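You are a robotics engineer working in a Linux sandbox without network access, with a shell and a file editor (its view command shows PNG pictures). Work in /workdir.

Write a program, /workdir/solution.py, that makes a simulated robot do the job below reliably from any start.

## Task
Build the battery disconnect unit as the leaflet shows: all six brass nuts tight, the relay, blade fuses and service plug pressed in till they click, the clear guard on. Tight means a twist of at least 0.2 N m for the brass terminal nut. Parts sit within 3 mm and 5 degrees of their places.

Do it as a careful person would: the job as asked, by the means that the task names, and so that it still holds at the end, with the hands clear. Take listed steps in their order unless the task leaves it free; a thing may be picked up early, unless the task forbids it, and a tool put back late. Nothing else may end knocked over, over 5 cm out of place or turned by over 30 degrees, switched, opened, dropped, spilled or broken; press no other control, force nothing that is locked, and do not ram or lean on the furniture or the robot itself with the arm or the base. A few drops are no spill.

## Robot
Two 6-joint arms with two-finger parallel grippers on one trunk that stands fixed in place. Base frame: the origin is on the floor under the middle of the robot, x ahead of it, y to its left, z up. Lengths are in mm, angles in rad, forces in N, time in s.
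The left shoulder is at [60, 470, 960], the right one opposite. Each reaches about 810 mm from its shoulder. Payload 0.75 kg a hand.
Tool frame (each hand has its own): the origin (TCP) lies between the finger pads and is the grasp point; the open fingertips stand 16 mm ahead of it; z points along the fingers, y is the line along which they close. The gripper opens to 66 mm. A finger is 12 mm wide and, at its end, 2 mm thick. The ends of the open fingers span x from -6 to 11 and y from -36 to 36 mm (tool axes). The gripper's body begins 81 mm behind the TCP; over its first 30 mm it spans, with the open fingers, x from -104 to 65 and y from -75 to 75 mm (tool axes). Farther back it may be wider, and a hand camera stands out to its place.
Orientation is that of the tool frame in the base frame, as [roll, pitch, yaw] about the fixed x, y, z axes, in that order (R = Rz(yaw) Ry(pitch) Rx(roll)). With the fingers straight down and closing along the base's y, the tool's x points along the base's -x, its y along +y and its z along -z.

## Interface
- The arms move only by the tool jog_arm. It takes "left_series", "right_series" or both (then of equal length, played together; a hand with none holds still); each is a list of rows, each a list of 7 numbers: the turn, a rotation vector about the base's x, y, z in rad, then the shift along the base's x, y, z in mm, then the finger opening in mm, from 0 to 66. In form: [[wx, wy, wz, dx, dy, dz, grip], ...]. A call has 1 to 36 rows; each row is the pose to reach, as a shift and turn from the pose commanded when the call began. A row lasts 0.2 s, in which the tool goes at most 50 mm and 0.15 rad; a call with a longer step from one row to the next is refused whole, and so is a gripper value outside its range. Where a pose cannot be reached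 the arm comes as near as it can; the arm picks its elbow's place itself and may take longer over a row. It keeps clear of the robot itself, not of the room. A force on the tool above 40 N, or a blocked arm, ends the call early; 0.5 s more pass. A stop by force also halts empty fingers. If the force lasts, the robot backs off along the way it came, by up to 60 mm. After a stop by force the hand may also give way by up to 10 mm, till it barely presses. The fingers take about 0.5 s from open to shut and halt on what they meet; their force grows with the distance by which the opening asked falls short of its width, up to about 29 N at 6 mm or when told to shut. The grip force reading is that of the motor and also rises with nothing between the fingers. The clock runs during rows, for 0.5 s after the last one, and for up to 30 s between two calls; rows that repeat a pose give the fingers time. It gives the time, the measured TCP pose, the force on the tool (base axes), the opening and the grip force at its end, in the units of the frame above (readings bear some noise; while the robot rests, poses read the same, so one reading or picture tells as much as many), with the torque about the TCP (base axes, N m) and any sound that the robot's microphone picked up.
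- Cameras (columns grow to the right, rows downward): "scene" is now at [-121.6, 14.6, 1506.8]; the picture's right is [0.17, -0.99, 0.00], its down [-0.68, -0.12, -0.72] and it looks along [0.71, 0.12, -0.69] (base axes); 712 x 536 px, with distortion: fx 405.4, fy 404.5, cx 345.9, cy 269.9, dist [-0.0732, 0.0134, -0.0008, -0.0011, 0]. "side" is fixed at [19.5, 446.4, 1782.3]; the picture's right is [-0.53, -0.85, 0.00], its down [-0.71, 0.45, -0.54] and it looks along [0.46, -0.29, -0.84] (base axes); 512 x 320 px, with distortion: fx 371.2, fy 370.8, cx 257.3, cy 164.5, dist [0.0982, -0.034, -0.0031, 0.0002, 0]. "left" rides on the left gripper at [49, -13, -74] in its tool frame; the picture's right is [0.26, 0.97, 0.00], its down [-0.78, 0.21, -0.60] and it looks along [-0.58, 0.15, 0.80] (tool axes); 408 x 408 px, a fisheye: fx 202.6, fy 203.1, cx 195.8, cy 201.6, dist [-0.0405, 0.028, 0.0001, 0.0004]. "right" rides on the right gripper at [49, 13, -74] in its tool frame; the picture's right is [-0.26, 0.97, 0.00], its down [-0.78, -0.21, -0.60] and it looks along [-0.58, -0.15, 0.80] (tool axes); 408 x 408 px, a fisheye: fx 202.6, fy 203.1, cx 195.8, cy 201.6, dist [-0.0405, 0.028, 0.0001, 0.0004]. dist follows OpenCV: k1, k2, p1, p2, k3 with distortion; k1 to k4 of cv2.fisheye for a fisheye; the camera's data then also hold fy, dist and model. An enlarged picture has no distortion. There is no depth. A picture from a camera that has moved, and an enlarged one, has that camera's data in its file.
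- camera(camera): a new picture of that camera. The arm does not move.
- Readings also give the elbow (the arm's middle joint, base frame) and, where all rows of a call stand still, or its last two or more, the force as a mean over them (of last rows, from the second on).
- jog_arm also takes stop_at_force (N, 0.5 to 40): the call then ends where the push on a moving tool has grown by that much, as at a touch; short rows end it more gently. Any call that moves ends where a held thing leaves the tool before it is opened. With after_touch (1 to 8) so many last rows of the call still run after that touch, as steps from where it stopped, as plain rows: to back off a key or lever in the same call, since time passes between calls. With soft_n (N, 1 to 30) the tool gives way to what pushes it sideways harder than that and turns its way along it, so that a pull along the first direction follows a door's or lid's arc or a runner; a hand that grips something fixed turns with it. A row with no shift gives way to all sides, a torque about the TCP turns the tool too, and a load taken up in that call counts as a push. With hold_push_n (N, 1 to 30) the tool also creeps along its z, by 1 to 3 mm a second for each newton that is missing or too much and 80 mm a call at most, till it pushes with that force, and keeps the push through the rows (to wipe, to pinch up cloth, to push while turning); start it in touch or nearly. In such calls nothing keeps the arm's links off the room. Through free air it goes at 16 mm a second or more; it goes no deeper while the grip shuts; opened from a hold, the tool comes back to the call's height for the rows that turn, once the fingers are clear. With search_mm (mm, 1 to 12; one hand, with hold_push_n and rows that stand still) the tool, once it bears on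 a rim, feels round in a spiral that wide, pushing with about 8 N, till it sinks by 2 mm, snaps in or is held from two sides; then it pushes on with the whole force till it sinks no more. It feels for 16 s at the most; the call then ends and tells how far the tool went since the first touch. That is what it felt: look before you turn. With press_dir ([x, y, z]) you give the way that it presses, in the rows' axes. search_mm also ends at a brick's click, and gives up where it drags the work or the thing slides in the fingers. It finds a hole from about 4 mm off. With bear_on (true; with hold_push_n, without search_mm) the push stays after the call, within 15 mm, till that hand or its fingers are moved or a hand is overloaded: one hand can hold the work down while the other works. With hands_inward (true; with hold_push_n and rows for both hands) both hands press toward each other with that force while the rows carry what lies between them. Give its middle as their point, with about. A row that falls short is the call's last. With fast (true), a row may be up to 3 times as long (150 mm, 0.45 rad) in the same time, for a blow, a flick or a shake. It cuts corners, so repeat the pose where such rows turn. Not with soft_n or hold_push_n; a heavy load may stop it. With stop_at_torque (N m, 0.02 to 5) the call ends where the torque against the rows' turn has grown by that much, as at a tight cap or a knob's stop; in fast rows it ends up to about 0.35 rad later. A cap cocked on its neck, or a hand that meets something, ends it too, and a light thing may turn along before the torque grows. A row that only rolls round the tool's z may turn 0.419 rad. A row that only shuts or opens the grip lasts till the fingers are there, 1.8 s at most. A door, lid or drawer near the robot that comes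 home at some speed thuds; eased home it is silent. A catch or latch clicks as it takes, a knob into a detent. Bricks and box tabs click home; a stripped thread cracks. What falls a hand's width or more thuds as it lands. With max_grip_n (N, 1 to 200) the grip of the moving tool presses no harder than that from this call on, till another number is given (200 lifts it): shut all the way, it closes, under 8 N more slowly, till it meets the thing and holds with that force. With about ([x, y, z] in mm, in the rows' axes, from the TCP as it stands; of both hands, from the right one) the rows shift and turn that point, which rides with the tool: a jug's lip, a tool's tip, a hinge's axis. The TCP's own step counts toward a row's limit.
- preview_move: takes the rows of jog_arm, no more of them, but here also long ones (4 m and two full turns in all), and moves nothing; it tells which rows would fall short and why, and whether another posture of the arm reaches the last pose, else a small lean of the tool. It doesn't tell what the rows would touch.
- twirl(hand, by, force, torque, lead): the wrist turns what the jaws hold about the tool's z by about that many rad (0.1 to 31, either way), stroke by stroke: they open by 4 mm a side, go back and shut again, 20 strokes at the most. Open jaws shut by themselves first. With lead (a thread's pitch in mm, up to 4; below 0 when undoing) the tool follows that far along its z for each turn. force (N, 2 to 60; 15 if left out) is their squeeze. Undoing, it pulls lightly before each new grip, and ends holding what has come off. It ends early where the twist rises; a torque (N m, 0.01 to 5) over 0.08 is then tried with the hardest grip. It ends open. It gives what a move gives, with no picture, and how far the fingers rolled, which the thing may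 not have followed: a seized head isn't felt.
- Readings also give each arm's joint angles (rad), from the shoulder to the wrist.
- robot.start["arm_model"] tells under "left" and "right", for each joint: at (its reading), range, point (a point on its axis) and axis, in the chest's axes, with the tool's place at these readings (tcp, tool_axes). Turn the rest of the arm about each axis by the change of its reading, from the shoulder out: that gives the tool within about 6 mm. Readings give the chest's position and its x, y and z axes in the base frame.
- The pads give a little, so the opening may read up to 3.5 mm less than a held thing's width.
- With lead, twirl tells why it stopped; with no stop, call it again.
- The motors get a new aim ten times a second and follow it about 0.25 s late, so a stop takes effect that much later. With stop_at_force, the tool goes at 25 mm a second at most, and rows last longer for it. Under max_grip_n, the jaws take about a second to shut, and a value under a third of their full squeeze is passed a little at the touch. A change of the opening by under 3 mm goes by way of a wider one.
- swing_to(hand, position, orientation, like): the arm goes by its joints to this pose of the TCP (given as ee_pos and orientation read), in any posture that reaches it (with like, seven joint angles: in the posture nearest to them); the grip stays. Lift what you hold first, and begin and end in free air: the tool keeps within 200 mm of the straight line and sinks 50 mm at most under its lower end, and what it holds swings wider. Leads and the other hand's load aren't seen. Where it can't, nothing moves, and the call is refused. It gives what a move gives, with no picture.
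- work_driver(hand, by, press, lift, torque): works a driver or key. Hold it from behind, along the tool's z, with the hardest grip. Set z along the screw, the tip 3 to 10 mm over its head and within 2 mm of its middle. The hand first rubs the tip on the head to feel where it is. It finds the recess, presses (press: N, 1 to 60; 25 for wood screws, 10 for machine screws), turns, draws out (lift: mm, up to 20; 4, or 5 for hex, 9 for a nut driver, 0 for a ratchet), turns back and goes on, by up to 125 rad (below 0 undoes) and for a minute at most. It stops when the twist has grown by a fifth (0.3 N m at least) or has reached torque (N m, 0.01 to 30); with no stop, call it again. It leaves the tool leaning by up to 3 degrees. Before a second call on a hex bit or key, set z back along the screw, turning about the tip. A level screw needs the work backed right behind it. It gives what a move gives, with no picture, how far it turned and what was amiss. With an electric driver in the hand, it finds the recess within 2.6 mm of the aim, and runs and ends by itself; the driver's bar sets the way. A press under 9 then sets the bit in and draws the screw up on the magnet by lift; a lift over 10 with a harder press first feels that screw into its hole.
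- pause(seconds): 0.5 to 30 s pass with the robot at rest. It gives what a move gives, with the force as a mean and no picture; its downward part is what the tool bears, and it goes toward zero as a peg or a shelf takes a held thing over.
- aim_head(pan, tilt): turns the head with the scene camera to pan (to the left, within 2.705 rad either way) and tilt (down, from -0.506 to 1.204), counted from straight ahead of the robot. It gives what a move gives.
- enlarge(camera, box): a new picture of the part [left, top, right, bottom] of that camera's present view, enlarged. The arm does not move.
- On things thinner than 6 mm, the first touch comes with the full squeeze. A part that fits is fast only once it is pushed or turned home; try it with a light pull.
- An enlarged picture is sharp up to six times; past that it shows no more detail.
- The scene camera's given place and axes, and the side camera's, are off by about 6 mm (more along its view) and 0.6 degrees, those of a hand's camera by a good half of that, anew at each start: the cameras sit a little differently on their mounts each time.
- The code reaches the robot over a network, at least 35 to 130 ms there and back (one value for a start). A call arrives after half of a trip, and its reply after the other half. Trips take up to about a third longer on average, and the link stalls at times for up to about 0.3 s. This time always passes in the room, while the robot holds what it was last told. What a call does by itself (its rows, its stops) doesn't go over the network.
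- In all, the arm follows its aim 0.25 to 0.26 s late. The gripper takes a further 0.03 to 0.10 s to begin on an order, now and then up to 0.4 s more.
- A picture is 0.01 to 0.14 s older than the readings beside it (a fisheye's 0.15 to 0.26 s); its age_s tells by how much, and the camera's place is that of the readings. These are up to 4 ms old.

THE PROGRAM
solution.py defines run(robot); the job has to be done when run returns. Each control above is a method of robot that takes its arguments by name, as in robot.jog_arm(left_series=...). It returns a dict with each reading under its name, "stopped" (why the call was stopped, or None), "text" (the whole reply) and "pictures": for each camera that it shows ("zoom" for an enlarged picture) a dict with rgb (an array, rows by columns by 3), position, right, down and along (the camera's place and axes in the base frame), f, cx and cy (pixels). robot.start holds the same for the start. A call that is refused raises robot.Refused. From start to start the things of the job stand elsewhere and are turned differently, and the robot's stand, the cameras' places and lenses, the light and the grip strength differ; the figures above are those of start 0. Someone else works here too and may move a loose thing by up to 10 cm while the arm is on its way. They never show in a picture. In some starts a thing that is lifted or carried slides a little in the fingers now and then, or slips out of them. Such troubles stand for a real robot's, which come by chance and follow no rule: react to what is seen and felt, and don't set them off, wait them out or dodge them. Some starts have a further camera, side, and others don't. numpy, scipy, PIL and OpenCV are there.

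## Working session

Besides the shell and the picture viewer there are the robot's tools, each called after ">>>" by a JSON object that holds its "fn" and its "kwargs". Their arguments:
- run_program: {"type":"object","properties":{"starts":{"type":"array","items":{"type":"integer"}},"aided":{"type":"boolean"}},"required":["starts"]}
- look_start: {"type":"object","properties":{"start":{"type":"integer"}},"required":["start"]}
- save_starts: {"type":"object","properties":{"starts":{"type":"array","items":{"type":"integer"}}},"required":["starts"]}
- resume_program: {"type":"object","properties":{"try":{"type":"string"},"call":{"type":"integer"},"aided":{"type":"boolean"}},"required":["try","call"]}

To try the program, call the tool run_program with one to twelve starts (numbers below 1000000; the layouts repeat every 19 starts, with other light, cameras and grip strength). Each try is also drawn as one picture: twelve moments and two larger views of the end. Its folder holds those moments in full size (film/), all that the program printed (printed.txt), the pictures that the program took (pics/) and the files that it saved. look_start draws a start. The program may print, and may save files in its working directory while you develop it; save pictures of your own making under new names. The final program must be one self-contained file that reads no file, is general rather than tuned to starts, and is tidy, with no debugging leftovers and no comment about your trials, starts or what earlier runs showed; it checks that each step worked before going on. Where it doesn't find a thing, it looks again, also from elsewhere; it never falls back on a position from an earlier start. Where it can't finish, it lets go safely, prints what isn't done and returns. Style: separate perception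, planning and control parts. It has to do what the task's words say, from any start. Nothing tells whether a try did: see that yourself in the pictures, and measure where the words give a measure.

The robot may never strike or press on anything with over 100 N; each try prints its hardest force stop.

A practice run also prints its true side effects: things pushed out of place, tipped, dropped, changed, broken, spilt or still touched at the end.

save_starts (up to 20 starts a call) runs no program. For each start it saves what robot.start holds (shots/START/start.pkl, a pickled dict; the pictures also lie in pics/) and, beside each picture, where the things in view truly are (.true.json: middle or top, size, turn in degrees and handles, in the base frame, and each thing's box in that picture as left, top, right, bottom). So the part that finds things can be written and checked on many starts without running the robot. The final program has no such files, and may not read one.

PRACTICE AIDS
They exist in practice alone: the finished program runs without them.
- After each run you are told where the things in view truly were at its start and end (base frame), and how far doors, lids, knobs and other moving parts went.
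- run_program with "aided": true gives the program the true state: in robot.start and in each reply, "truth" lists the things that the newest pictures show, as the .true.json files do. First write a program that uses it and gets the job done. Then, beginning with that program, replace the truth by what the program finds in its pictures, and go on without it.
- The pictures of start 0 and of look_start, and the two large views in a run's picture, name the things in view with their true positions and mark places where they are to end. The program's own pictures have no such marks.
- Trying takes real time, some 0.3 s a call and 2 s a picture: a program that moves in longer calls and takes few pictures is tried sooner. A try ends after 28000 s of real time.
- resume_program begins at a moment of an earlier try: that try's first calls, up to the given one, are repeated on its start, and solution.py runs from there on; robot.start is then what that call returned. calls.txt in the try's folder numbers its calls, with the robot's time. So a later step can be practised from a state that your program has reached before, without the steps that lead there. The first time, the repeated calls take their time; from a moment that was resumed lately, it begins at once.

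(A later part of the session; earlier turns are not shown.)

```bash
cd /workdir; cat src/k_job.py; cat src/h_sight.py
```

```text
from j_skills import *  # build: drop
import contextlib  # build: import

# ----------------------------------------------------------------------------
# The job
# ----------------------------------------------------------------------------

PATCH = np.array(list(itertools.product(*[np.linspace(-80, 80, 9)] * 2, [0])))      # what one look from near takes in, round a spot


class Job(Worker):
    ATTEMPTS = 8
    PATIENCE = 1500     # a step that has taken so long (s) is not begun anew

    def __init__(self, robot):
        super().__init__(robot)
        self.done, self.shunned, self.keep_off, self.lost, self.trusted = [], [], [], [], []

    def steps(self):
        """The steps in the leaflet's order, by name."""
        steps = {"chassis": self.bring_chassis}
        for place in PLACES:
            steps[place.name] = functools.partial(self.fit, place)
            if place.kind is NUT:
                steps[place.name + " tight"] = functools.partial(self.tighten, place)
        return steps

    def run(self):
        try:
            if not self.world.chassis:
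                self.prepare()
                __import__("rig").checkpoint(self, "cal")  # build: drop
            for name, step in self.steps().items():
                if name not in self.done:
                    self.say("==", name)  # build: drop
                    self.persist(step)
                    self.done.append(name)
                    __import__("rig").checkpoint(self, name.replace(" ", "_"))  # build: drop
        except Trouble as trouble:
            print(f"Giving up: {trouble}.")
        self.finish()
        left = [name for name in self.steps() if name not in self.done]
        print("Not done: " + ", ".join(left) + "." if left else "The disconnect unit is built.")

    def prepare(self):
        """Finds the bench and the things on it, and learns where the hands truly are."""
        self.clear_view()
        for _ in range(3):
            picture = self.eyes.survey()
            if self.world.lay_out(picture):
                break
        else:
            raise Trouble("the chassis is not to be seen")
        self.world.find(picture, PARTS)
        for arm in self.arms:
            self.calibrate(arm)

    def persist(self, step):
        """Does a step; after any trouble the hands are cleared and the bench is looked over anew."""
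        began = self.link.readings["clock"]
        for attempt in range(self.ATTEMPTS):
            if self.link.readings["clock"] - began > self.PATIENCE:
                break
            try:
                if attempt:
                    self.recover()
                return step()
            except Trouble as trouble:
                print(f"Trouble: {trouble}.")
                self.lost += [trouble.thing] if isinstance(trouble, Lost) else []
                self.say("trouble")  # build: drop
        raise Trouble("the step failed again and again")

    def clear_hand(self, arm, for_good=False):
        """Sets down what the hand holds, or opens it, and takes it out of the way. What has nowhere to lie stays in it, or for good goes back."""
        if arm.held:
            self.back_off(arm, upward=True)
            self.eyes.see_held(arm)
            rest = self.planner.put_away(arm, self.keep_off)
            if rest is not None or for_good:
                self.set_down(arm, arm.held.origin if rest is None else rest)
        elif np.abs(arm.joints() - self.rest_posture(arm)).max() > 0.1:
            self.let_go(arm)
        self.park(arm)

    def recover(self):
        lost = [thing for thing in self.world.things if thing in self.lost]
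        for thing in lost:
            self.world.forget(thing)
        for arm in self.arms:
            self.clear_hand(arm)
        self.eyes.see_chassis()
        for thing in lost:
            if self.world.over_chassis(thing, 40):
                self.look_for(thing.kind, np.r_[thing.middle()[:2], self.world.bench_z + 45])
        self.make_way()
        self.eyes.take_stock()

    def finish(self):
        for arm, _ in itertools.product(self.arms if self.world.chassis else (), range(3)):
            with contextlib.suppress(Trouble):
                self.clear_hand(arm, True)

    def carry_out(self, move, place=None):
        """Does a planned move, or what of it the thing's true pose allows. A way of taking it that fails is shunned at that spot."""
        arm, thing = move.arm, move.thing
        self.shunned.append(Attempt(thing.kind, thing.middle(), arm, (thing.pose @ move.pick)[:3, :3]))
        if not self.take(move):
            self.shunned.pop()
            return
        fits = self.planner.putting_costs(arm, move.goal[None])[0] < np.inf
        rest = None if fits else self.planner.put_away(arm, self.keep_off)
        self.say("did not fit", rest is None) if not fits else None  # build: drop
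        if rest is None and move.final:
            self.seat(arm, inverse(self.world.chassis.pose) @ move.goal, place)
        else:
            self.set_down(arm, move.goal if rest is None else rest)
        if fits:
            self.shunned.pop()

    def bring_chassis(self):
        """Draws the chassis within both arms' reach, after moving what is in its way or on the wrong side."""
        for _ in range(6):
            goal = self.planner.chassis_goal()
            if norm((goal - self.world.chassis.pose)[:3, 3]) < 12:
                self.keep_off = []
                return
            self.keep_off = [self.planner.lane(goal)]
            self.stage(goal, self.keep_off[0])
            self.make_way()
            self.eyes.take_stock()
            move = self.planner.clearing_move(goal, self.shunned)
            if move:
                self.carry_out(move)
            elif not any(lies_in(thing, self.keep_off[0]) for thing in self.world.things):
                self.tow(goal)
        raise Trouble("the chassis is not yet within reach")

    def stage(self, goal, lane):
        things = self.planner.allotment(goal)
        for k, place in sorted(((k, p) for k, p in enumerate(PLACES) if p.name in things), key=lambda kp: not lies_in(things[kp[1].name], lane)):
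            thing, ends = things[place.name], self.planner.ends(place, goal, self.planner.foreseen(goal, PLACES[:k]))[0]
            for _ in range(5):
                move = self.planner.staging_move(thing, ends, lane, self.shunned)
                if not move:
                    break
                self.carry_out(move)
            if lies_in(thing, lane):
                self.draw_out(thing)

    def thing_for(self, place):
        """The loose thing that goes to a place. One that is missing is sought anew."""
        for search in (self.recover, functools.partial(self.seek, place.kind), None):
            thing = self.planner.allotment(self.world.chassis.pose).get(place.name)
            if thing:
                return thing
            if search:
                search()
        raise Trouble(f"no {place.kind.name} is to be found")

    def seek(self, kind):
        """Looks for a missing thing with the hands' cameras: on the chassis, then on the bench, first where the head sees least."""
        self.world.ghosts.clear()
        spots = apply(self.world.bench, [(x, y, MAT + 10) for x in range(-480, 481, 160) for y in (-135, 0, 135)])
        spots = sorted(spots, key=lambda spot: self.eyes.share_seen(self.eyes.head, None, spot + PATCH))
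        for spot in [*apply(self.world.chassis.pose, [(x, y, 45) for x in (-70, 70) for y in (-50, 50)]), *spots]:
            if len(self.world.of_kind(kind)) < kind.count:
                self.look_for(kind, spot)

    def look_for(self, kind, spot):
        with contextlib.suppress(Trouble):
            picture = self.eyes.from_hand(self.look_from_near(spot), spot + PATCH, 0)
            self.world.find(picture, [kind], self.eyes.robot(), (spot, 120))
            __import__("rig").keep_scene(picture, self.eyes)  # build: drop

    def ended_in(self, place):
        """Looks whether a thing that was lost has ended in this place, and tells whether it sits there.
        A nut on the stud may have stuck in the thread; turning it will tell, so it is given one chance."""
        goal = self.world.chassis.pose @ place.pose
        there = [thing for thing in self.world.of_kind(place.kind) if not thing.place and norm((thing.pose - goal)[:3, 3]) < 20]
        if not there:
            self.make_way()
            there = list(filter(None, (self.eyes.see_at(place.kind, shift(z=z) @ goal) for z in (0, place.depth - 2))))[:1]
            self.world.things += there
        for thing in there if place.name not in self.trusted else ():
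            off = apply(inverse(goal), thing.pose[:3, 3])
            turn = tilt_of(thing.pose) if place.kind is NUT else place.kind.off(thing.pose, goal)[1]
            if norm(off[:2]) < 3 and off[2] < (place.depth + 1.5 if place.kind is NUT else 2.6) and turn < 6 * DEG:
                self.trusted.append(place.name)
                thing.place = place
                return True
        return False

    def fit(self, place):
        if any(thing.place is place for thing in self.world.things):
            return
        self.eyes.see_chassis(1.0)
        if any(thing.kind is place.kind for thing in self.lost) and self.ended_in(place):
            return
        for arm in self.arms:
            if arm.held and arm.held.thing.kind is place.kind:
                return self.seat(arm, self.planner.goal_as_held(arm, place, True)[1], place)
        for _ in range(10):
            thing = self.thing_for(place)
            move = self.planner.next_move(thing, place, self.shunned)
            self.say("plan %.1f" % self.planner.cost, move and (move.final, move.arm.side))  # build: drop
            if move:
                self.carry_out(move, place)
            else:
                self.draw_out(thing)
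            if thing.place:
                return
        raise Trouble(f"there is no way to get the {place.name} into its place")

    def tighten(self, place):
        self.fit(place)
        self.screw(next(thing for thing in self.world.things if thing.place is place))


def run(robot):
    Job(robot).run()
from f_world import *  # build: drop
from g_control import *  # build: drop

# ----------------------------------------------------------------------------
# Perception: taking pictures and measuring in them
# ----------------------------------------------------------------------------

HEAD_AIM = dict(pan=0.0, tilt=0.85)
SURVEYED = np.array(list(itertools.product((235, 880), (-690, 690), (740, 800))), float)


class Eyes:
    """The head's camera, which stays as it is aimed, and the cameras of the hands."""

    def __init__(self, link, world, arms):
        self.link, self.world, self.arms = link, world, arms
        self.head = None

    def robot(self):
        return [body for arm in self.arms for body in arm.bodies()]

    def scene(self):
        return self.world.bodies() + self.world.furniture + self.robot()

    def survey(self):
        """One sharp picture of the whole bench."""
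        if self.head is None:
            self.link.call("aim_head", **HEAD_AIM)
        wide = self.link.shot("scene")
        self.head = self.head or Frame(Picture.stated_pose(wide))
        picture = Picture(wide, self.head)
        pixels = np.clip(picture.project(SURVEYED), 0, picture.size)
        tile = np.round(picture.size / 5.5)
        starts = [np.linspace(a, b - t, int((b - a - t) / (t - 12)) + 2) for a, b, t in zip(pixels.min(0), pixels.max(0), tile)]
        tiles = [self.link.shot("scene", (u, v, u + tile[0], v + tile[1])) for v in starts[1] for u in starts[0]]
        return Picture(stitched(tiles, wide), self.head)

    def _close_up(self, camera, frame, points, margin):
        lens = Picture(self.link.lenses[camera], frame)
        pixels = np.clip(lens.project((points[:, None] + margin * np.vstack([np.eye(3), -np.eye(3)])).reshape(-1, 3)), 0, lens.size)
        size = lens.size * np.clip((np.ptp(pixels, axis=0) / lens.size).max(), 1 / 6, 1)
        if size[0] > 0.55 * lens.size[0]:
            return Picture(self.link.shot(camera), frame)
        low = np.clip((pixels.min(0) + pixels.max(0) - size) / 2, 0, lens.size - size)
        return Picture(self.link.shot(camera, np.r_[low, low + size]), frame)

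    def from_head(self, points, margin=10.0):
        return self._close_up("scene", self.head, points, margin)

    def from_hand(self, arm, points=None, margin=5.0, frame=None):
        """The hand's picture of these points, or its whole picture."""
        frame = frame or Frame(arm.eye())
        return Picture(self.link.shot(arm.side), frame) if points is None else self._close_up(arm.side, frame, points, margin)

    def take_bearings(self, arm):
        """Finds where the hand's camera is from the chassis and the mats, and corrects the arm's model. Tells whether it could."""
        q, frame = arm.joints(), Frame(arm.eye())
        doubt = arm.model.doubt(q)
        frame.belief, frame.weight = frame.pose.copy(), np.linalg.inv(2 * doubt)
        wide, marks = self.from_hand(arm, frame=frame), [self.world.chassis] + self.world.trays
        pairs, scene = [(wide, body) for body in marks], self.scene()
        if np.trace(doubt[3:, 3:]) > DEG ** 2:
            for step in (3, 2):
                Fit(pairs, [frame], scene, 400).run((step,), search=True)
        Fit(pairs, [frame], scene, 600).run((2, 1))
        close = self.from_hand(arm, apply(self.world.chassis.pose, [(-60, -75, 30), (60, -75, 30), (0, 36, 60)]), frame=frame)
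        frame.expect(3, DEG)
        fit = Fit(pairs + [(close, self.world.chassis)], [frame], scene, 900).run((1, 1))
        quality, count = fit.quality(self.world.chassis)
        self.last = fit, quality, count  # build: drop
        if quality > 0.3 and count > 100:
            arm.model.learn(q, frame.pose, frame.covariance)
            return True
        return False

    def share_seen(self, frame, body, points=None):
        """The share of a body, or of some points, that nothing else hides from a camera."""
        points = apply(body.pose, body.shape.skin(body.shape.radius / 4)) if points is None else points
        sight = points - frame.pose[:3, 3]
        far = cast_rays([other for other in self.scene() if other is not body], frame.pose[:3, 3], unit(sight))[0]
        return float(np.mean(far > np.linalg.norm(sight, axis=1) - 3))

    def inspect(self, thing, arm):
        """Measures anew where a loose thing lies, from a hand and from the head. Tells whether it is still about there."""
        others, kind = [body for body in self.scene() if body is not thing], thing.kind
        pictures, search = [], None
        if self.share_seen(self.head, thing) > 0.5:
            pictures.append(self.from_head(thing.corners(), 15))
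            plain = apply(thing.pose, kind.plain.skin(kind.plain.radius / 6))
            if self.share_seen(self.head, thing, plain) > 0.6 and not self.world.over_chassis(thing):
                search = self.world.search_at(self.world.coloured(pictures[0], others), kind, pictures[0].project(plain.mean(0)))
        near = self.from_hand(arm, thing.corners(), 10)
        sought = self.world.candidates(self.world.coloured(near, others), kind, others, (thing.middle(), 22))
        merit, seen = self.world.best_of(kind, [thing.pose] + [found.pose for _, found in sought[:1]], pictures + [near], others, search)
        self.note(seen.debug[2], f"inspect {kind.name} {merit:.2f}")  # build: drop
        if merit < (0.1 if search else 0.18):
            return False
        alike = [seen.pose, seen.pose @ QUARTER_TURN] if kind is RELAY and seen.pose[2, 2] > 0.7 else [seen.pose]
        thing.pose = kind.nearest(min(alike, key=lambda T: kind.off(T, thing.pose)[1]), thing.pose)
        return True

    def _with_head(self, thing, points, pictures):
        """Adds the head's picture of these points if enough of the thing shows. Gives the frames that are then free."""
        if self.share_seen(self.head, thing) < 0.25:
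            return []
        pictures.append(self.from_head(points, 15))
        pictures[-1].frame = Frame(self.head.pose).expect(0.7, 0.01 * DEG)
        return [pictures[-1].frame]

    def _refit(self, thing, arm, guesses, spread, turn, axes=np.eye(3)):
        """Fits a thing near each of the guessed poses, give or take spread and turn, or more if need be. Keeps the best, and tells how well it fits."""
        corners = np.vstack([apply(T, thing.shape.hull) for T in guesses])
        pictures, fits = [self.from_hand(arm, corners, 8)], []
        frames = self._with_head(thing, corners, pictures)
        for leeway in (0, 1, 3):
            for guess in guesses if leeway < 3 or max(fits)[1] < 0.36 else ():
                for frame in frames:
                    frame.pose = frame.belief.copy()
                thing.pose = guess
                for searching, steps in ((leeway > 0, (0.5 + 0.5 * leeway, 0.5)), (False, (0.4, 0.2))):
                    thing.expect(np.multiply(spread, leeway if searching else 1), turn * (leeway if searching else 1), axes=axes)
                    fit = Fit([(picture, thing) for picture in pictures], [thing] + frames, self.scene(), 400).run(steps, searching, thing.middle())
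                strain, quality = difference(thing.pose, guess), fit.quality()[0]
                fits.append((quality - min(0.15, 0.01 * strain @ thing.weight @ strain), quality, len(fits), thing.pose))
                thing.debug = fit if max(fits) is fits[-1] else thing.debug  # build: drop
        _, quality, _, thing.pose = max(fits)
        self.note(thing.debug, f"refit {thing.kind.name} {max(fits)[2]}")  # build: drop
        return quality

    def see_held(self, arm, others=()):
        """Measures how the thing lies in the hand: about as believed, or in one of the other grasps. Tells whether it is there."""
        thing, tool = arm.held.thing, arm.pose()
        quality = self._refit(thing, arm, [tool @ grasp for grasp in (arm.held.grasp, *others)], (2, 1, 2), np.array([2, 4, 2]) * DEG, tool[:3, :3])
        print("   held q %.2f" % quality, difference(inverse(tool) @ thing.pose, arm.held.grasp) * [1, 1, 1, 57, 57, 57])  # build: drop
        arm.held = arm.held._replace(grasp=inverse(tool) @ thing.pose)
        return quality > 0.25

    def see_left(self, arm, thing):
        """Measures where a thing lies that the hand has just let go of. Tells whether it is about where it was left."""
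        before = thing.pose  # build: drop
        quality = self._refit(thing, arm, [thing.pose], 2.0, 3 * DEG)
        print("   left q %.2f" % quality, difference(thing.pose, before) * [1, 1, 1, 57, 57, 57])  # build: drop
        return quality > 0.25

    def see_seat(self, arm, sights):
        """Measures the held thing and the chassis together, round these points. Gives the chassis' pose as the arm's model sees it."""
        thing, tool, frame = arm.held.thing, arm.pose(), Frame(arm.eye())
        pictures = [self.from_hand(arm, point[None], 22, frame) for point in sights if self.share_seen(frame, thing, point + 12 * np.vstack([np.eye(3), -np.eye(3)])) > 0.3]
        pictures.append(self.from_hand(arm, frame=frame))
        chassis = Thing(CHASSIS, self.world.chassis.pose).expect(1.0, 0.2 * DEG)
        thing.expect((0.7, 0.4, 0.7), np.array([0.7, 1.5, 0.7]) * DEG, axes=tool[:3, :3])
        free = [thing, chassis] + self._with_head(thing, sights, pictures)
        scene = [chassis if body is self.world.chassis else body for body in self.scene()]
        fit = Fit(list(itertools.product(pictures, (thing, chassis))), free, scene, 400)
        fit.run((0.5, 0.25, 0.2), at=thing.middle())
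        self.note(fit, f"seat {thing.kind.name}")  # build: drop
        arm.held = arm.held._replace(grasp=inverse(tool) @ thing.pose)
        return chassis.pose

    def see_chassis(self, spread=2.0):
        """Measures anew, from the head, where the chassis stands: about where it was, or else shifted and turned a good deal."""
        chassis, best = Thing(CHASSIS, self.world.chassis.pose), (0.25, None)
        scene = [chassis if body is self.world.chassis else body for body in self.scene()]
        for leeway, yaws in ((spread, [0]), (7.0, [0, -7, 7, -14, 14])):
            picture = self.from_head(self.world.chassis.corners(), 3 * leeway)
            for yaw in yaws:
                chassis.pose = self.world.chassis.pose @ make_pose(rot_z(yaw * DEG))
                for searching, size in ((True, leeway), (False, 1.0)):
                    chassis.expect((size, size, 0.02), (1e-5, 1e-5, 0.5 * size * DEG))
                    fit = Fit([(picture, chassis)], [chassis], scene, 1200).run((max(1, size / 2), 0.6), searching, chassis.middle())
                best = max(best, (fit.quality()[0], chassis.pose), key=lambda found: found[0])
                print("   chassis q %.2f" % fit.quality()[0], (difference(chassis.pose, self.world.chassis.pose) * [1, 1, 1, 57, 57, 57])[[0, 1, 5]])  # build: drop
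                self.note(fit, "chassis") if not yaw else None  # build: drop
            if best[0] > 0.4:
                break
        if best[1] is None:
            raise Trouble("the chassis is not where it was")
        self.world.move_chassis(best[1])

    def see_at(self, kind, pose):
        """A thing of this kind that the head sees at about this pose, by its edges and its colours; or None."""
        thing = Thing(kind, pose).expect((1, 1, 4), 2 * DEG)
        picture = self.from_head(thing.corners(), 60)
        quality = Fit([(picture, thing)], [thing], self.scene() + [thing], 250).run((1.5, 0.8, 0.3), True, thing.middle()).quality()[0]
        return thing if quality > 0.3 and quality + self.world.evidence(self.world.coloured(picture, []), thing) > 0.6 else None

    def take_stock(self):
        """Surveys the bench: forgets the loose things that are gone from their spots, and seeks all that are missing."""
        picture, held = self.survey(), [arm.held.thing for arm in self.arms if arm.held]
        for thing in [thing for thing in self.world.things if not thing.place and thing not in held]:
            others = [body for body in self.scene() if body is not thing]
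            if self.share_seen(self.head, thing) > 0.5 and not self.world.shows(picture, thing, others):
                print("   gone:", thing.kind.name)  # build: drop
                self.world.forget(thing)
        self.world.find(picture, PARTS, self.robot())
        __import__("rig").keep_scene(picture, self)  # build: drop

    def note(self, fit, text):  # build: drop
        import rig  # build: drop
        rig.show(fit, text)  # build: drop
```

```bash
cd /workdir; cat src/i_holds.py src/i_planning.py
```

```text
from h_sight import *  # build: drop

# ----------------------------------------------------------------------------
# Planning: how each thing can be held, and where it belongs
# ----------------------------------------------------------------------------

PINCH = np.array([3.0, 0.0, 11.0])      # where the pads bear, in the tool frame
HOVER = 42.0                            # a hand comes to a hold, and leaves it, from so far back
LIFT = 30.0                             # a thing is lifted straight up by so much
SURE_LIFT = 13.8                        # with much more torque on it (N m), the shoulder no longer rises
PITCH = 1.25                            # of the studs' thread
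STROKE_STEP = 7.5                       # between the poses of a stroke (degrees)
NUT_OPENING = 34.0                      # how far the fingers open between two strokes

Grip = namedtuple("Grip", "centre axis width cost", defaults=[0.0])
# depth: how far the thing sinks in from where it first meets the chassis; sights: where it does so; entered: the depth that shows it is in.
Place = namedtuple("Place", "name kind pose depth sights entered clicks", defaults=[2.5, False])
# pick: the tool's pose in the thing's frame as the fingers shut; hold: the same once the thing has turned to the fingers.
Move = namedtuple("Move", "thing arm pick hold width opening goal final")
# tool: its pose with the shut fingertips on a thing; way: the shift by which they slide it.
Drag = namedtuple("Drag", "arm tool way")
# A thing of this kind, at this spot, was to be taken by this arm with its tool's axes so.
Attempt = namedtuple("Attempt", "kind spot arm axes")


def around(axis, start, degrees):
    return [rot_exp(axis * a * DEG) @ start for a in degrees]


GRIPS = {
    CONTACTOR: [Grip((0, 0, 38), axis, 41.4, 2 * axis[0] ** 2) for axis in around(UP, Y_AXIS, (0, -18, 18, -34, 34))]
    + [Grip((0, 0, z), axis, 41.4, cost) for axis in around(UP, Y_AXIS, range(0, 180, 15)) for z, cost in ((24, 2.0), (14, 4.0))],
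    SENSOR: [Grip((0, 0, 2), Y_AXIS, 29.8), Grip((0, 0, 8), X_AXIS, 39.4, 0.8), Grip((0, 0, 0), UP, 22, 0.5)],
    MAIN_FUSE: [Grip((0, 0, 0), axis, 25.8) for axis in around(X_AXIS, Y_AXIS, range(0, 180, 12))] + [Grip((0, 0, z), X_AXIS, 51.6, 2.0) for z in (-11, 11)],
    NUT: [Grip((0, 0, 11.5), axis, 26.8) for axis in around(UP, X_AXIS, range(15, 180, 30))] + [Grip((0, 0, 8), UP, 16, 3.0)]
    + [Grip((0, 0, 7.5), axis, 26.8, 3.0) for axis in around(UP, X_AXIS, (15, 75, 135))],
    BARRIER: [Grip((x, 0, 55), Y_AXIS, 3, abs(x) / 12) for x in (0, -20, 20, -35, 35)],
    RELAY: [Grip((0, 0, 27), axis, 27.7) for axis in (X_AXIS, Y_AXIS)],
    RESISTOR: [Grip((0, 0, 11), Y_AXIS, 15.8), Grip((0, 0, 11), X_AXIS, 47.8, 0.3), Grip((0, 0, 8.9), UP, 17.8, 0.5)]
    + [Grip((0, y, z), X_AXIS, 47.8, 3.0) for y in (-5, 5) for z in (7, 9.5)],
    **{kind: [Grip((x, 0, 26), Y_AXIS, 28.7, abs(x) / 8) for x in (0, -2.4, 2.4, -4.4, 4.4)] + [Grip((0, 0, 27), X_AXIS, 7.2, 0.2)]
       + [Grip((x, y, 16.9), UP, 33.8, 3.0 + abs(y) / 4) for x in (-3.6, 3.6) for y in (0, -7, 7)]
       + [Grip((x, 0, z), Y_AXIS, 28.7, 4.0) for x in (-4.4, 4.4) for z in (14, 33)] for kind in BLADE_FUSES},
    GUARD: [Grip((x, 0, 86), Y_AXIS, 16, abs(x) / 20) for x in (0, -14, 14)],
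    PLUG: [Grip((0, 0, 48), X_AXIS, 13.8), Grip((0, 0, 48), Y_AXIS, 39.5), Grip((0, 0, 28), Y_AXIS, 47.6, 0.6), Grip((0, 0, 29), X_AXIS, 23.7, 0.3)],
}

RESTS = {
    CONTACTOR: UPRIGHT + ON_SIDE, SENSOR: UPRIGHT + ON_SIDE, NUT: UPRIGHT + ON_SIDE, BARRIER: [], RELAY: ON_FACE + ON_SIDE, RESISTOR: UPRIGHT + ON_SIDE,
    MAIN_FUSE: [rot_x(a * DEG) for a in range(0, 360, 60)], PLUG: UPRIGHT + ON_FACE, GUARD: UPRIGHT, **{kind: ON_FACE for kind in BLADE_FUSES},
}

BAR_ENDS = np.array([(-47.5, 0, 0), (47.5, 0, 0)])
BARS = [Place("back contactor", CONTACTOR, shift(47.5, POST_Y[1], FLOOR), 15.2, BAR_ENDS + 45 * UP),
        Place("front contactor", CONTACTOR, shift(47.5, POST_Y[0], FLOOR), 15.2, BAR_ENDS + 45 * UP),
        Place("main fuse", MAIN_FUSE, shift(-47.5, POST_Y[1], 64.5), 12.2, BAR_ENDS),
        Place("current sensor", SENSOR, shift(-47.5, POST_Y[0], 68.3), 12.2, BAR_ENDS - 4 * UP)]
NUTS = [Place(f"{row} {column} nut", NUT, shift(x, y, top - 8.9), 9.8, [6 * UP], 1.3)
        for row, y in zip(("back", "front"), POST_Y[::-1]) for column, x, top in zip(("left", "middle", "right"), POST_X, STUD_TOP)]
PLATE = Place("barrier plate", BARRIER, shift(0, 36, FLOOR), 25.6, [(-108, 0, 0), (108, 0, 0)])
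SMALL_PARTS = [Place("relay", RELAY, shift(-26, SOCKET_Y, 20.7), 10.8, [4 * UP], clicks=True),
               Place("resistor", RESISTOR, shift(-92.1, SOCKET_Y, FLOOR), 10.4, [(-30, 0, 0), (30, 0, 0)])]
SMALL_PARTS += [Place(kind.name, kind, shift(x, SOCKET_Y, 19.5), 12, [4 * UP], clicks=True) for kind, x in zip(BLADE_FUSES, FUSE_X.values())]
COVER = Place("guard", GUARD, shift(0, 36, FLOOR), 9.8, [(x, y, 10) for x in (-127, 127) for y in (-67, 67)])
SERVICE = Place("service plug", PLUG, shift(108, SOCKET_Y, 19.5), 16, [6 * UP], clicks=True)
PLACES = [*BARS, *NUTS, PLATE, *SMALL_PARTS, COVER, SERVICE]

PALM_POINTS = {side: shape.skin(12.0) for side, shape in PALM_SHAPES.items()}
FINGER_POINTS = FINGER_SHAPES[1].skin(5.0)
FINGERTIPS = np.array([(x, y, 16.0) for x in (-2.5, 8.5) for y in (-1.5, 1.5)])      # the corners of the shut fingers' ends
FINGER_MARGINS = (16 - FINGER_POINTS[:, 2]) / 45


def spread(poses, points):
    """The points as each of the poses carries them."""
    return np.asarray(points, np.float32) @ poses[..., :3, :3].swapaxes(-1, -2).astype(np.float32) + poses[..., None, :3, 3].astype(np.float32)


def finger_frames(tools, openings):
    """The frames in which FINGER_POINTS give the two fingers of each tool."""
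    frames = np.array([tools, tools * (1, -1, 1, 1)])
    frames[..., 3] += frames[..., 1] * np.asarray(openings)[..., None] / 2
    return frames


def backed(tools, by=HOVER):
    """Poses of the tool, drawn back along its fingers."""
    return tools @ shift(z=-by)


def clear_of(shape, tools, openings):
    """For each pose of the tool in a shape's frame: whether the hand keeps out of the shape."""
    parts = [*spread(finger_frames(tools, openings), FINGER_POINTS), *(spread(tools, points) for points in PALM_POINTS.values())]
    return np.array([shape.gap(points, 1.0).min() > 0 for points in np.concatenate(parts, 1)], bool)


def askew(tools, yaw, lean):
    """Poses of the tool, turned about their pinch: about the upright, and so that one finger goes lower than the other."""
    axes, result = unit(np.cross(tools[:, :3, 1], UP)), tools.copy()
    result[:, :3, :3] = rot_z(yaw * DEG) @ Rotation.from_rotvec(axes * lean * DEG).as_matrix() @ tools[:, :3, :3]
    result[:, :3, 3] += (tools - result)[:, :3, :3] @ PINCH + 0.1 * abs(lean) * UP
    return result


class Holds:
    """The ways to hold a kind of thing: poses of the tool in the thing's frame, with the width between the fingers and a cost."""

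    def __init__(self, kind):
        holds = []
        for grip in GRIPS[kind]:
            start = -UP if abs(grip.axis[2]) < 1e-6 else X_AXIS
            for z, y in itertools.product(around(grip.axis, start, np.arange(0, 360, 7.5)), (grip.axis, -grip.axis)):
                R = np.c_[np.cross(y, z), y, z]
                holds.append((make_pose(R, grip.centre - R @ PINCH), grip.width, grip.cost))
        poses, widths, costs = (np.array(column) for column in zip(*holds))
        clear = clear_of(kind.shape, poses, widths + 2)
        self.poses, self.widths, self.costs = poses[clear], widths[clear], costs[clear]


def from_above(tools, kind):
    """Which poses of the tool point downward enough, with the fingers side by side. For a heavy thing it may lie flatter, which spares the shoulder."""
    return (tools[..., 2, 2] < -math.cos((76 if kind is CONTACTOR else 56) * DEG)) & (np.abs(tools[..., 2, 1]) < math.sin(33 * DEG))


def slant_cost(tools):
    return (np.arccos(np.clip(-tools[..., 2, 2], -1, 1)) / (42 * DEG)) ** 2 + (tools[..., 2, 1] / 0.33) ** 2


def posture_cost(arm, tools, lift=LIFT, weight=0.0):
    """How awkward it is for the arm to hold its tool at these poses; inf where it can't, or can't lift it from there."""
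    q = arm.model.solve(tools)
    slack = np.minimum(joint_slack(q), joint_slack(arm.model.solve(shift(z=lift) @ tools)))
    stretch = (np.maximum(0, BENT + 0.25 - q[..., 2]) / 0.3) ** 2 + weight * (np.maximum(0, BENT + 0.1 - q[..., 2]) / 0.3) ** 2
    stretch += (np.maximum(0, shoulder_load(q, weight) - SURE_LIFT) / 0.2) ** 2
    cost = slant_cost(tools) + 1.2 * np.exp(-np.abs(slack) / 0.05) + stretch
    return np.where(slack > 0.012, cost, np.inf)


class Relief:
    """The height of what stands on the bench, in cells of 1 mm, and the same grown sideways: it tells how far points keep from it."""

    CORNER, SIZE = np.array([150, -780], np.float32), (720, 1560)
    RADII = (0, 1, 2, 3, 5, 8, 14, 24, 40)

    def __init__(self, bodies, bench_z):
        height = np.full(self.SIZE[::-1], bench_z, np.float32)
        pieces = [apply(body.pose, piece.points) for body in bodies for piece in body.shape.pieces if piece.face is None]
        for points in sorted(pieces, key=lambda points: points[:, 2].max()):
            outline = cv2.convexHull(np.round(16 * (points[:, :2] - self.CORNER)).astype(np.int32))
            cv2.fillConvexPoly(height, outline, points[:, 2].max(), shift=4)
        self.grown = {0: height}
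        for radius in range(1, self.RADII[-1] + 1):
            height = cv2.dilate(height, cv2.getStructuringElement(cv2.MORPH_CROSS if radius % 2 else cv2.MORPH_RECT, (3, 3)))
            if radius in self.RADII:
                self.grown[radius] = height

    def cells(self, points):
        x, y = (np.clip(points[..., k] - self.CORNER[k] + 0.5, 0, self.SIZE[k] - 1).astype(np.int32) for k in (0, 1))
        return y * self.SIZE[0] + x

    def gap(self, poses, points, limit, margins=0.0):
        """For each pose: the least gap, less its margin, of the points that it carries; up to limit, and below 0 for a touch."""
        least = []
        for some in np.array_split(poses.reshape(-1, 4, 4), poses.size // 8000 + 1):
            carried = spread(some, points)
            cells, z = self.cells(carried).ravel(), carried[..., 2].ravel()
            gaps, near = np.full(len(z), -np.inf, np.float32), slice(None)
            for radius in self.RADII[min(np.searchsorted(self.RADII, limit + np.max(margins)), len(self.RADII) - 1)::-1]:
                gaps[near] = np.maximum(gaps[near], np.minimum(radius, z[near] - self.grown[radius].ravel()[cells[near]]))
                near = np.arange(len(z))[near][gaps[near] < radius]
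            least.append((gaps.reshape(len(some), len(points)) - margins).min(1, initial=limit))
        return np.concatenate(least).reshape(poses.shape[:-2])

    def palm_gap(self, arm, tools, limit):
        return self.gap(tools, PALM_POINTS[arm.side], limit, 4.0)

    def finger_gap(self, tools, openings, limit):
        return self.gap(finger_frames(tools, openings), FINGER_POINTS, limit, FINGER_MARGINS).min(0)

    def hand_gap(self, arm, tools, openings, limit):
        return np.minimum(self.palm_gap(arm, tools, limit), self.finger_gap(tools, openings, limit))

    def access(self, arm, tools, widths, plays):
        """What it costs to bring open fingers to these poses, inf where there is no room, and how wide they then open."""
        tools = shift(z=1.2) @ tools
        palm = np.minimum(self.palm_gap(arm, tools, 3.0), self.palm_gap(arm, backed(tools), 3.0))
        costs, openings = [], np.array([np.minimum(WIDEST, widths + 2 * play) for play in plays])
        shut = self.finger_gap(tools, widths + 3, 0.0) > -1.0
        for play, opening in zip(plays, openings):
            gap = np.minimum(palm, self.finger_gap(tools, opening, 3.0))
            costs.append(np.where(shut & (gap > 0.4), 0.3 * (3 - gap) + 0.1 * (plays[0] - play), np.inf))
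        return np.min(costs, 0), np.choose(np.argmin(costs, 0), openings)

    def room(self, points):
        """How far points lie from any thing or step of the ground."""
        level = self.grown[0]
        free = (self.grown[1] < level + 1) & (level < level.min() + MAT + 1)
        return cv2.distanceTransform(free.astype(np.uint8), cv2.DIST_L2, 3).ravel()[self.cells(points)]
from i_holds import *  # build: drop
from scipy.optimize import linear_sum_assignment  # build: import

# ----------------------------------------------------------------------------
# Planning: moves, regrasps and ways that keep clear of everything
# ----------------------------------------------------------------------------

# For each arm and hold: what it costs, how wide the fingers open for it, and the tool's pose.
Ways = namedtuple("Ways", "costs openings tools")
NO_PLAN = np.inf, None


def lies_in(thing, zone):
    return zone.shape.gap(apply(thing.pose, thing.shape.skin(5.0)), 1).min() < 0


class Planner:
    REGRASP = 3.0       # the cost of setting a thing down and taking it anew
    DEAR = 14.0         # a plan that costs more is worth a wider search

    def __init__(self, world, arms):
        self.world, self.arms = world, arms
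        self.holds = functools.cache(Holds)

    def relief(self, without=(), more=()):
        return Relief(self.world.bodies(without) + self.world.furniture + list(more), self.world.bench_z)

    def _ways(self, kind, tools, relief, plays, lift=LIFT):
        """The ways to bring a hand to these poses, one for each of a kind's holds. plays: how far off the fingers may stand."""
        holds, ways = self.holds(kind), Ways(*np.full((2, len(self.arms), len(tools)), np.inf), np.array([tools] * len(self.arms)))
        for arm, costs, openings in zip(self.arms, ways.costs, ways.openings):
            usable = from_above(tools, kind)
            costs[usable] = posture_cost(arm, tools[usable], lift, kind.weight) + holds.costs[usable] / 2
            usable = np.isfinite(costs)
            extra, openings[usable] = relief.access(arm, tools[usable], holds.widths[usable], plays)
            costs[usable] += extra
        return ways

    def _starts(self, thing, relief, shunned, skewed):
        """The ways to take the thing where it lies, also askew if so told; those like a shunned attempt cost more."""
        holds = self.holds(thing.kind)
        best = self._ways(thing.kind, thing.pose @ holds.poses, relief, (6.0, 3.0))
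        yaws = (0,) if thing.kind.level else (0, -15, 15, -30, 30)
        for yaw, lean in list(itertools.product(yaws, (0, -10, 10, -20, 20)))[1:] if skewed else ():
            ways = self._ways(thing.kind, askew(thing.pose @ holds.poses, yaw, lean), relief, (9.0, 6.0))
            ways.costs[:] += 1 + math.hypot(yaw, lean) / 10
            better = ways.costs < best.costs
            better[better] = clear_of(thing.shape, inverse(thing.pose) @ ways.tools[better], np.maximum(ways.openings - 3, holds.widths + 2)[better])
            for old, new in zip(best, ways):
< truncated lines 248-362 >
...         return -np.minimum(joint_slack(arm.model.solve(tools)), 0.3) - gaps / 20
        return posture_cost(arm, tools, 20, arm.held.thing.kind.weight) + np.where(gaps > -2, 1 - gaps, np.inf)

    def goal_as_held(self, arm, place, anyhow=False):
        """The least cost of putting the held thing into its place, and the pose on the chassis that has it."""
        goals = np.array([place.pose @ make_pose(turn) for turn in place.kind.turns])
        costs = self.putting_costs(arm, self.world.chassis.pose @ goals, anyhow)
        return costs.min(), goals[costs.argmin()]

    def put_away(self, arm, keep_off=()):
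        """A pose in which the arm can set down what it holds, or None."""
        thing, best = arm.held.thing, NO_PLAN
        for R in self._faces(thing):
            poses, costs = self._rests(thing, R, self.relief([thing], keep_off), [[arm]])
            costs += self.putting_costs(arm, poses)
            if costs.min(initial=np.inf) < best[0]:
                best = costs.min(), poses[costs.argmin()]
        return best[1]

    def off_the_ground(self, thing, tool, opening):
        """The tool's pose at a thing, raised a little if the fingertips would else touch something."""
        poses = np.array([shift(z=z) @ tool for z in np.arange(0, 3.1, 0.5)])
        gaps = self.relief([thing]).finger_gap(poses, opening, 0.7)
        return poses[np.argmax(gaps > gaps.max() - 0.05)]

    def allotment(self, chassis):
        """Which loose thing goes to which empty place, by the places' names, so that the ways are short. One that lies on the chassis goes first."""
        filled, result = [thing.place.name for thing in self.world.things if thing.place], {}
        for kind in PARTS:
            places = [place for place in PLACES if place.kind is kind and place.name not in filled]
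            things = [thing for thing in self.world.of_kind(kind) if not thing.place]
            places = places[:len(things)]
            costs = np.array([norm(thing.middle() - (chassis @ place.pose)[:3, 3]) ** 2 - 1e7 * (place is places[0] and self.world.over_chassis(thing))
                              for place in places for thing in things])
            result.update({places[p].name: things[t] for p, t in zip(*linear_sum_assignment(costs.reshape(len(places), len(things))))})
        return result

    @staticmethod
    def _faces(thing):
        """The ways in which the thing can lie, the nearest to its present one first."""
        faces = sorted(RESTS[thing.kind], key=lambda R: -R[2] @ thing.pose[2, :3])
        return faces if not faces or faces[0][2] @ thing.pose[2, :3] > 0.8 else [levelled(thing.pose[:3, :3])] + faces

    @staticmethod
    def _lying(kind, R):
        """The pose in which a thing turned by R rests on the origin."""
        return make_pose(R, -np.r_[(R @ kind.shape.middle)[:2], (kind.shape.hull @ R[2]).min()])

    def _rests(self, thing, R, relief, reachers, most=900):
        """Poses in which the thing, turned by R and any yaw, would lie level and clear, and their costs. reachers: lists of arms, of which one each should be near."""
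        spots = apply(self.world.bench, np.stack(np.meshgrid(np.arange(-540, 541, 20.0), np.arange(-180, 201, 20.0), [0.0]), -1).reshape(-1, 3))
        spots[:, 2], room = self.world.ground(spots), relief.room(spots)
        costs = np.maximum(0, 50 - room) / 30 + np.linalg.norm(spots - thing.middle(), axis=1) / 600 + 0.5 * ~self.world.on_bench(spots, 50)
        far = sum(np.maximum(0, np.min([np.linalg.norm((spots - arm.chain.shoulder)[:, :2], axis=1) for arm in arms], 0) - 500) for arms in reachers)
        chosen = np.array([k for k in np.argsort(costs + far / 60) if room[k] > 18], int)
        turned = np.array([self._lying(thing.kind, rot_z(a * DEG) @ R) for a in range(0, 360, 15)])
        outline = spread(turned, thing.shape.skin(max(6.0, thing.shape.radius / 10)))
        feet = outline[:, outline[0, :, 2] < MAT + 3]
        poses, pose_costs = [], []
        for k in chosen:
            clear = (relief.grown[8].ravel()[relief.cells(outline + spots[k])] < spots[k, 2] + np.maximum(1, outline[..., 2] - 8)).all(1)
            borne = (relief.grown[0].ravel()[relief.cells(1.15 * feet + spots[k])] > spots[k, 2] - 1) & self.world.on_bench(feet + spots[k], 12)
            poses += list(shift(*spots[k]) @ turned[clear & borne.all(1)])
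            pose_costs += [costs[k]] * (len(poses) - len(pose_costs))
            if len(poses) > most:
                break
        return np.array(poses).reshape(-1, 4, 4), np.array(pose_costs)

    def _by_rest(self, thing, R, relief, first, last, bound):
        """The cheapest rest, under bound, at which a hold of those in first gives way to one in last: its cost, that first hold, and its pose."""
        kind, holds, best = thing.kind, self.holds(thing.kind), (bound, None, None)
        (plain, slant), stages = self._at_rest(kind, R), []
        for ways in (first,) if last is None else (first, last):
            options = []
            for arm, costs in zip(self.arms, ways + plain):
                order = [h for h in np.argsort(costs + slant)[:70] if costs[h] + slant[h] < bound]
                options += [(arm, holds.poses[order], costs[order])] if order else []
            if not options:
                return best
            stages.append(options)
        poses, costs = self._rests(thing, R, relief, [[arm for arm, _, _ in options] for options in stages])
        hopes = costs + sum(np.min([(posture_cost(arm, poses[:, None] @ grasps, LIFT, kind.weight) + own).min(1) for arm, grasps, own in options], 0) for options in stages)
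        for k in np.argsort(hopes)[:30]:
            if hopes[k] < best[0] - 0.15:
                there = self._ways(kind, poses[k] @ holds.poses, relief, (4.5,)).costs
                cost = costs[k] + (first + there).min() + (0 if last is None else (last + there).min())
                if cost < best[0]:
                    best = cost, (first + there).argmin(), poses[k]
        return best

    def chassis_goal(self):
        """Where the arms reach all of the chassis: drawn up to the bench's front edge."""
        corners = apply(inverse(self.world.bench), self.world.chassis.corners())
        return shift(*self.world.bench[:3, 1] * (BENCH_Y[0] - corners[:, 1].min())) @ self.world.chassis.pose

    def foreseen(self, chassis, places):
        """The relief of the bare bench with the chassis at this pose and these places filled."""
        bodies = [Body(CHASSIS.shape, chassis)] + [Body(place.kind.shape, chassis @ place.pose) for place in places]
        return Relief(bodies + self.world.trays + self.world.furniture, self.world.bench_z)

    def staging_move(self, thing, ends, lane, shunned=()):
        """Before the chassis fills the lane, the one place that both arms reach well: a move that takes the thing
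        out of the lane, or over to the arm that has to fit it. None if there is no need or no way."""
        onward = self._with_regrasp(thing.kind, ends)
        if lies_in(thing, lane):
            return self.aside(thing, [lane], shunned, onward) or self.aside(thing, [lane], shunned)
        near, fitting = self._starts(thing, self.relief([thing]), (), False).costs.min(1), ends.min(1)
        near = near if near.min() < np.inf else np.array([norm(thing.middle() - arm.chain.shoulder) / 10 for arm in self.arms])
        if (near + fitting).min() > near.min() + fitting.min() + 4.5:
            onward[fitting.argmax()] = np.inf
            return self.aside(thing, (), shunned, onward)
        return None

    def lane(self, goal):
        """The room that the chassis needs on its way to goal."""
        corners = np.vstack([apply(T, CHASSIS.shape.hull * (1.06, 1.06, 1)) for T in (self.world.chassis.pose, goal)])
        outline = cv2.boxPoints(cv2.minAreaRect(corners[:, :2].astype(np.float32)))
        return Body(Shape([Piece([(*xy, self.world.bench_z + z) for xy in outline for z in (-5, FLOOR)], "clear")]), np.eye(4))

    def tow_holds(self, goal, ignored=()):
        """The cheapest poses in which the two hands hold a post each, well apart, and can draw the chassis to goal: their cost, and the two."""
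        chassis, options, passed = self.world.chassis, [], self.relief([self.world.chassis, *ignored])
        way = np.array([shift(*step) for step in np.linspace(0, (goal - chassis.pose)[:3, 3], 10)])
        others = [piece for piece in chassis.shape.pieces if piece.points[:, 2].max() < 45 and piece.points[:, 2].min() < FLOOR + 1]
        turns = np.array([rot_z(yaw * DEG) @ rot_y(tilt * DEG) @ rot_x(math.pi) for yaw in range(0, 360, 10) for tilt in range(-45, 46, 5)])
        posts = [Body(Shape([drum(x, y, (FLOOR, STUD_TOP[0]), 24.3, "white")]), chassis.pose) for x in POST_X for y in POST_Y]
        for post in posts:
            relief, centre = Relief([Body(Shape(others), chassis.pose)] + [p for p in posts if p is not post], self.world.bench_z), post.middle()
            tools = np.array([make_pose(R, centre - 3 * UP - R @ PINCH) for R in turns])
            row = []
            for arm in self.arms:
                costs = posture_cost(arm, tools) + posture_cost(arm, way[-1] @ tools)
                costs += (np.maximum(0, 1.6 - arm.model.solve(tools)[:, 2]) / 0.25) ** 2 + np.where(relief.hand_gap(arm, tools, 36, 3.0) > 2, 0, np.inf)
                gaps = passed.hand_gap(arm, way[:, None] @ tools[costs < np.inf], 36, 10.0).min(0)
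                costs[costs < np.inf] += np.where(gaps > 4, (10 - gaps) / 6, np.inf)
                row.append((costs.min(), tools[costs.argmin()], centre))
            options.append(row)
        pairs = [(left[0] + right[0] + max(0, 180 - (left[2] - right[2])[1]) / 30, [left[1], right[1]])
                 for (left, _), (_, right) in itertools.permutations(options, 2) if (left[2] - right[2])[1] > 55]
        return min(pairs, key=lambda pair: pair[0])

    def clearing_move(self, goal, shunned):
        """A move that takes a thing out of the way of the hands that draw the chassis to goal. None if there is no need or no way."""
        cost, near = self.tow_holds(goal)[0], sorted(self.world.things, key=lambda thing: norm(thing.middle() - goal[:3, 3]))
        for count in range(1, len(near) + 1) if cost > self.DEAR else ():
            if self.tow_holds(goal, near[:count])[0] < cost - 2 * self.REGRASP:
                return self.aside(near[count - 1], [self._zone(goal[:3, 3], 540)], shunned)
        return None

    def strokes(self, nut, centre):
        """The best way to turn a nut whose place is at this point: the arm, and the tool's poses through a stroke, about the point."""
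        relief, best, yaws = self.relief([nut]), (np.inf, None, None), np.array([make_pose(rot_z(a * DEG)) for a in np.arange(0, -720, -STROKE_STEP)])
        for arm, tilt in itertools.product(self.arms, np.array([0, 10, -10, 17, -17, 24, -24, 31, -31, 38, -38, 45, -45]) * DEG):
            R = rot_y(tilt) @ rot_x(math.pi)
            poses = yaws @ make_pose(R, (0, 0, 12) - R @ PINCH)
            q, high = (arm.model.solve(shift(*centre + z * UP) @ poses) for z in (0, 12))
            usable = (np.minimum(joint_slack(q), joint_slack(high)) > 0.03) & (high[:, 2] > 0.8)
            usable[1:] &= np.abs(np.diff(q[:, 5])) < 1
            usable[usable] = relief.hand_gap(arm, shift(*centre) @ poses[usable] @ shift(PINCH[0] * (tilt == 0)), NUT_OPENING, 3.0) > 0.4
            for first, last in np.flatnonzero(np.diff(np.r_[False, usable, False])).reshape(-1, 2):
                cost = (10 / max(last - first - 1, 0.1) + (0.4 if tilt == 0 else 1)) * (1 + tilt ** 2)
                if last - first > 2 and cost < best[0]:
                    best = cost, arm, poses[first:last]
        if best[1] is None:
            raise Trouble("no arm has room to turn the nut")
        return best[1:]

    @staticmethod
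    def lifted(arm, q, height, drawn_in=0):
        """A posture like q with the tool at least so high, and drawn in toward the shoulder by so much, or as the arm's length needs."""
        T = arm.model.pose(q)
        inward = unit((arm.chain.shoulder - T[:3, 3]) * (1, 1, 0))
        for pull in range(drawn_in, 200, 10):
            result = arm.model.solve(shift(*pull * inward + max(0, height - T[2, 3]) * UP) @ T)
            if joint_slack(result) > min(0.02, joint_slack(q) - 0.01) and result[2] > BENT and abs(result[5] - q[5]) < 1:
                return result
        return q

    def route(self, arm, goal, opening, held=None):
        """Joint waypoints from where the arm is to the posture goal, as low as is clear."""
        start, relief, best = arm.joints(), self.relief(held[:1] if held else ()), (-np.inf, None)
        lowest = max(arm.model.pose(q)[2, 3] for q in (start, goal))
        for rise, pull in [(None, 0)] + sorted(itertools.product((0, 30, 60, 100, 150, 210), (0, 60, 120)), key=sum):
            ups = [self.lifted(arm, q, lowest + rise, by) for q, by in ((start, 0), (start, pull), (goal, pull), (goal, 0)) if rise is not None]
            samples, way = [start], [0.0]
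            for corner in ups + [goal]:
                step = arm.chain.jacobian((samples[-1] + corner) / 2) @ (corner - samples[-1])
                length = norm(step[:3]) + 100 * norm(step[3:])
                count = math.ceil(length / 10)
                samples += list(np.linspace(samples[-1], corner, count + 1)[1:])
                way += list(np.linspace(way[-1], way[-1] + length, count + 1)[1:])
            tools, way = np.array([arm.model.pose(q) for q in samples]), np.array(way)
            gaps = relief.hand_gap(arm, tools, opening, 14.0)
            if held:
                gaps = np.minimum(gaps, relief.gap(tools @ held[1], held[0].shape.skin(6.0), 14.0))
            spare = (gaps - np.minimum(12.0, np.minimum(gaps[0] - 3 + way / 12, gaps[-1] - 3 + (way[-1] - way) / 12))).min()
            best = max(best, (spare, samples[1:] or [goal]), key=lambda option: option[0])
            if spare >= 0:
                break
        if best[0] < -9:
            raise Trouble(f"no clear way for the {arm.side} arm")
        return best[1]

    def lookouts(self, arm, target, count=60):
        """Postures, well clear of everything, from which the hand's camera sees a point."""
        random, tools = np.random.default_rng(0), []
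        for _ in range(3000):
            point = target + (random.uniform(-220, 20), -arm.chain.sign * random.uniform(-60, 260), random.uniform(100, 150))
            heading = math.atan2(*(point - arm.chain.shoulder)[1::-1]) + random.uniform(-0.9, 0.9)
            T = make_pose(tool_axes(random.uniform(0, 0.9), heading, random.uniform(-math.pi, math.pi)), point)
            tools += [T] * bool(unit(apply(inverse(T @ arm.model.mount()), target))[2] > 0.85)
        tools = np.array(tools)
        q = arm.model.solve(tools)
        return list(q[(joint_slack(q) > 0.08) & (q[:, 2] > BENT - 0.1) & (self.relief().hand_gap(arm, tools, WIDEST, 36.0) > 30)][:count])
```

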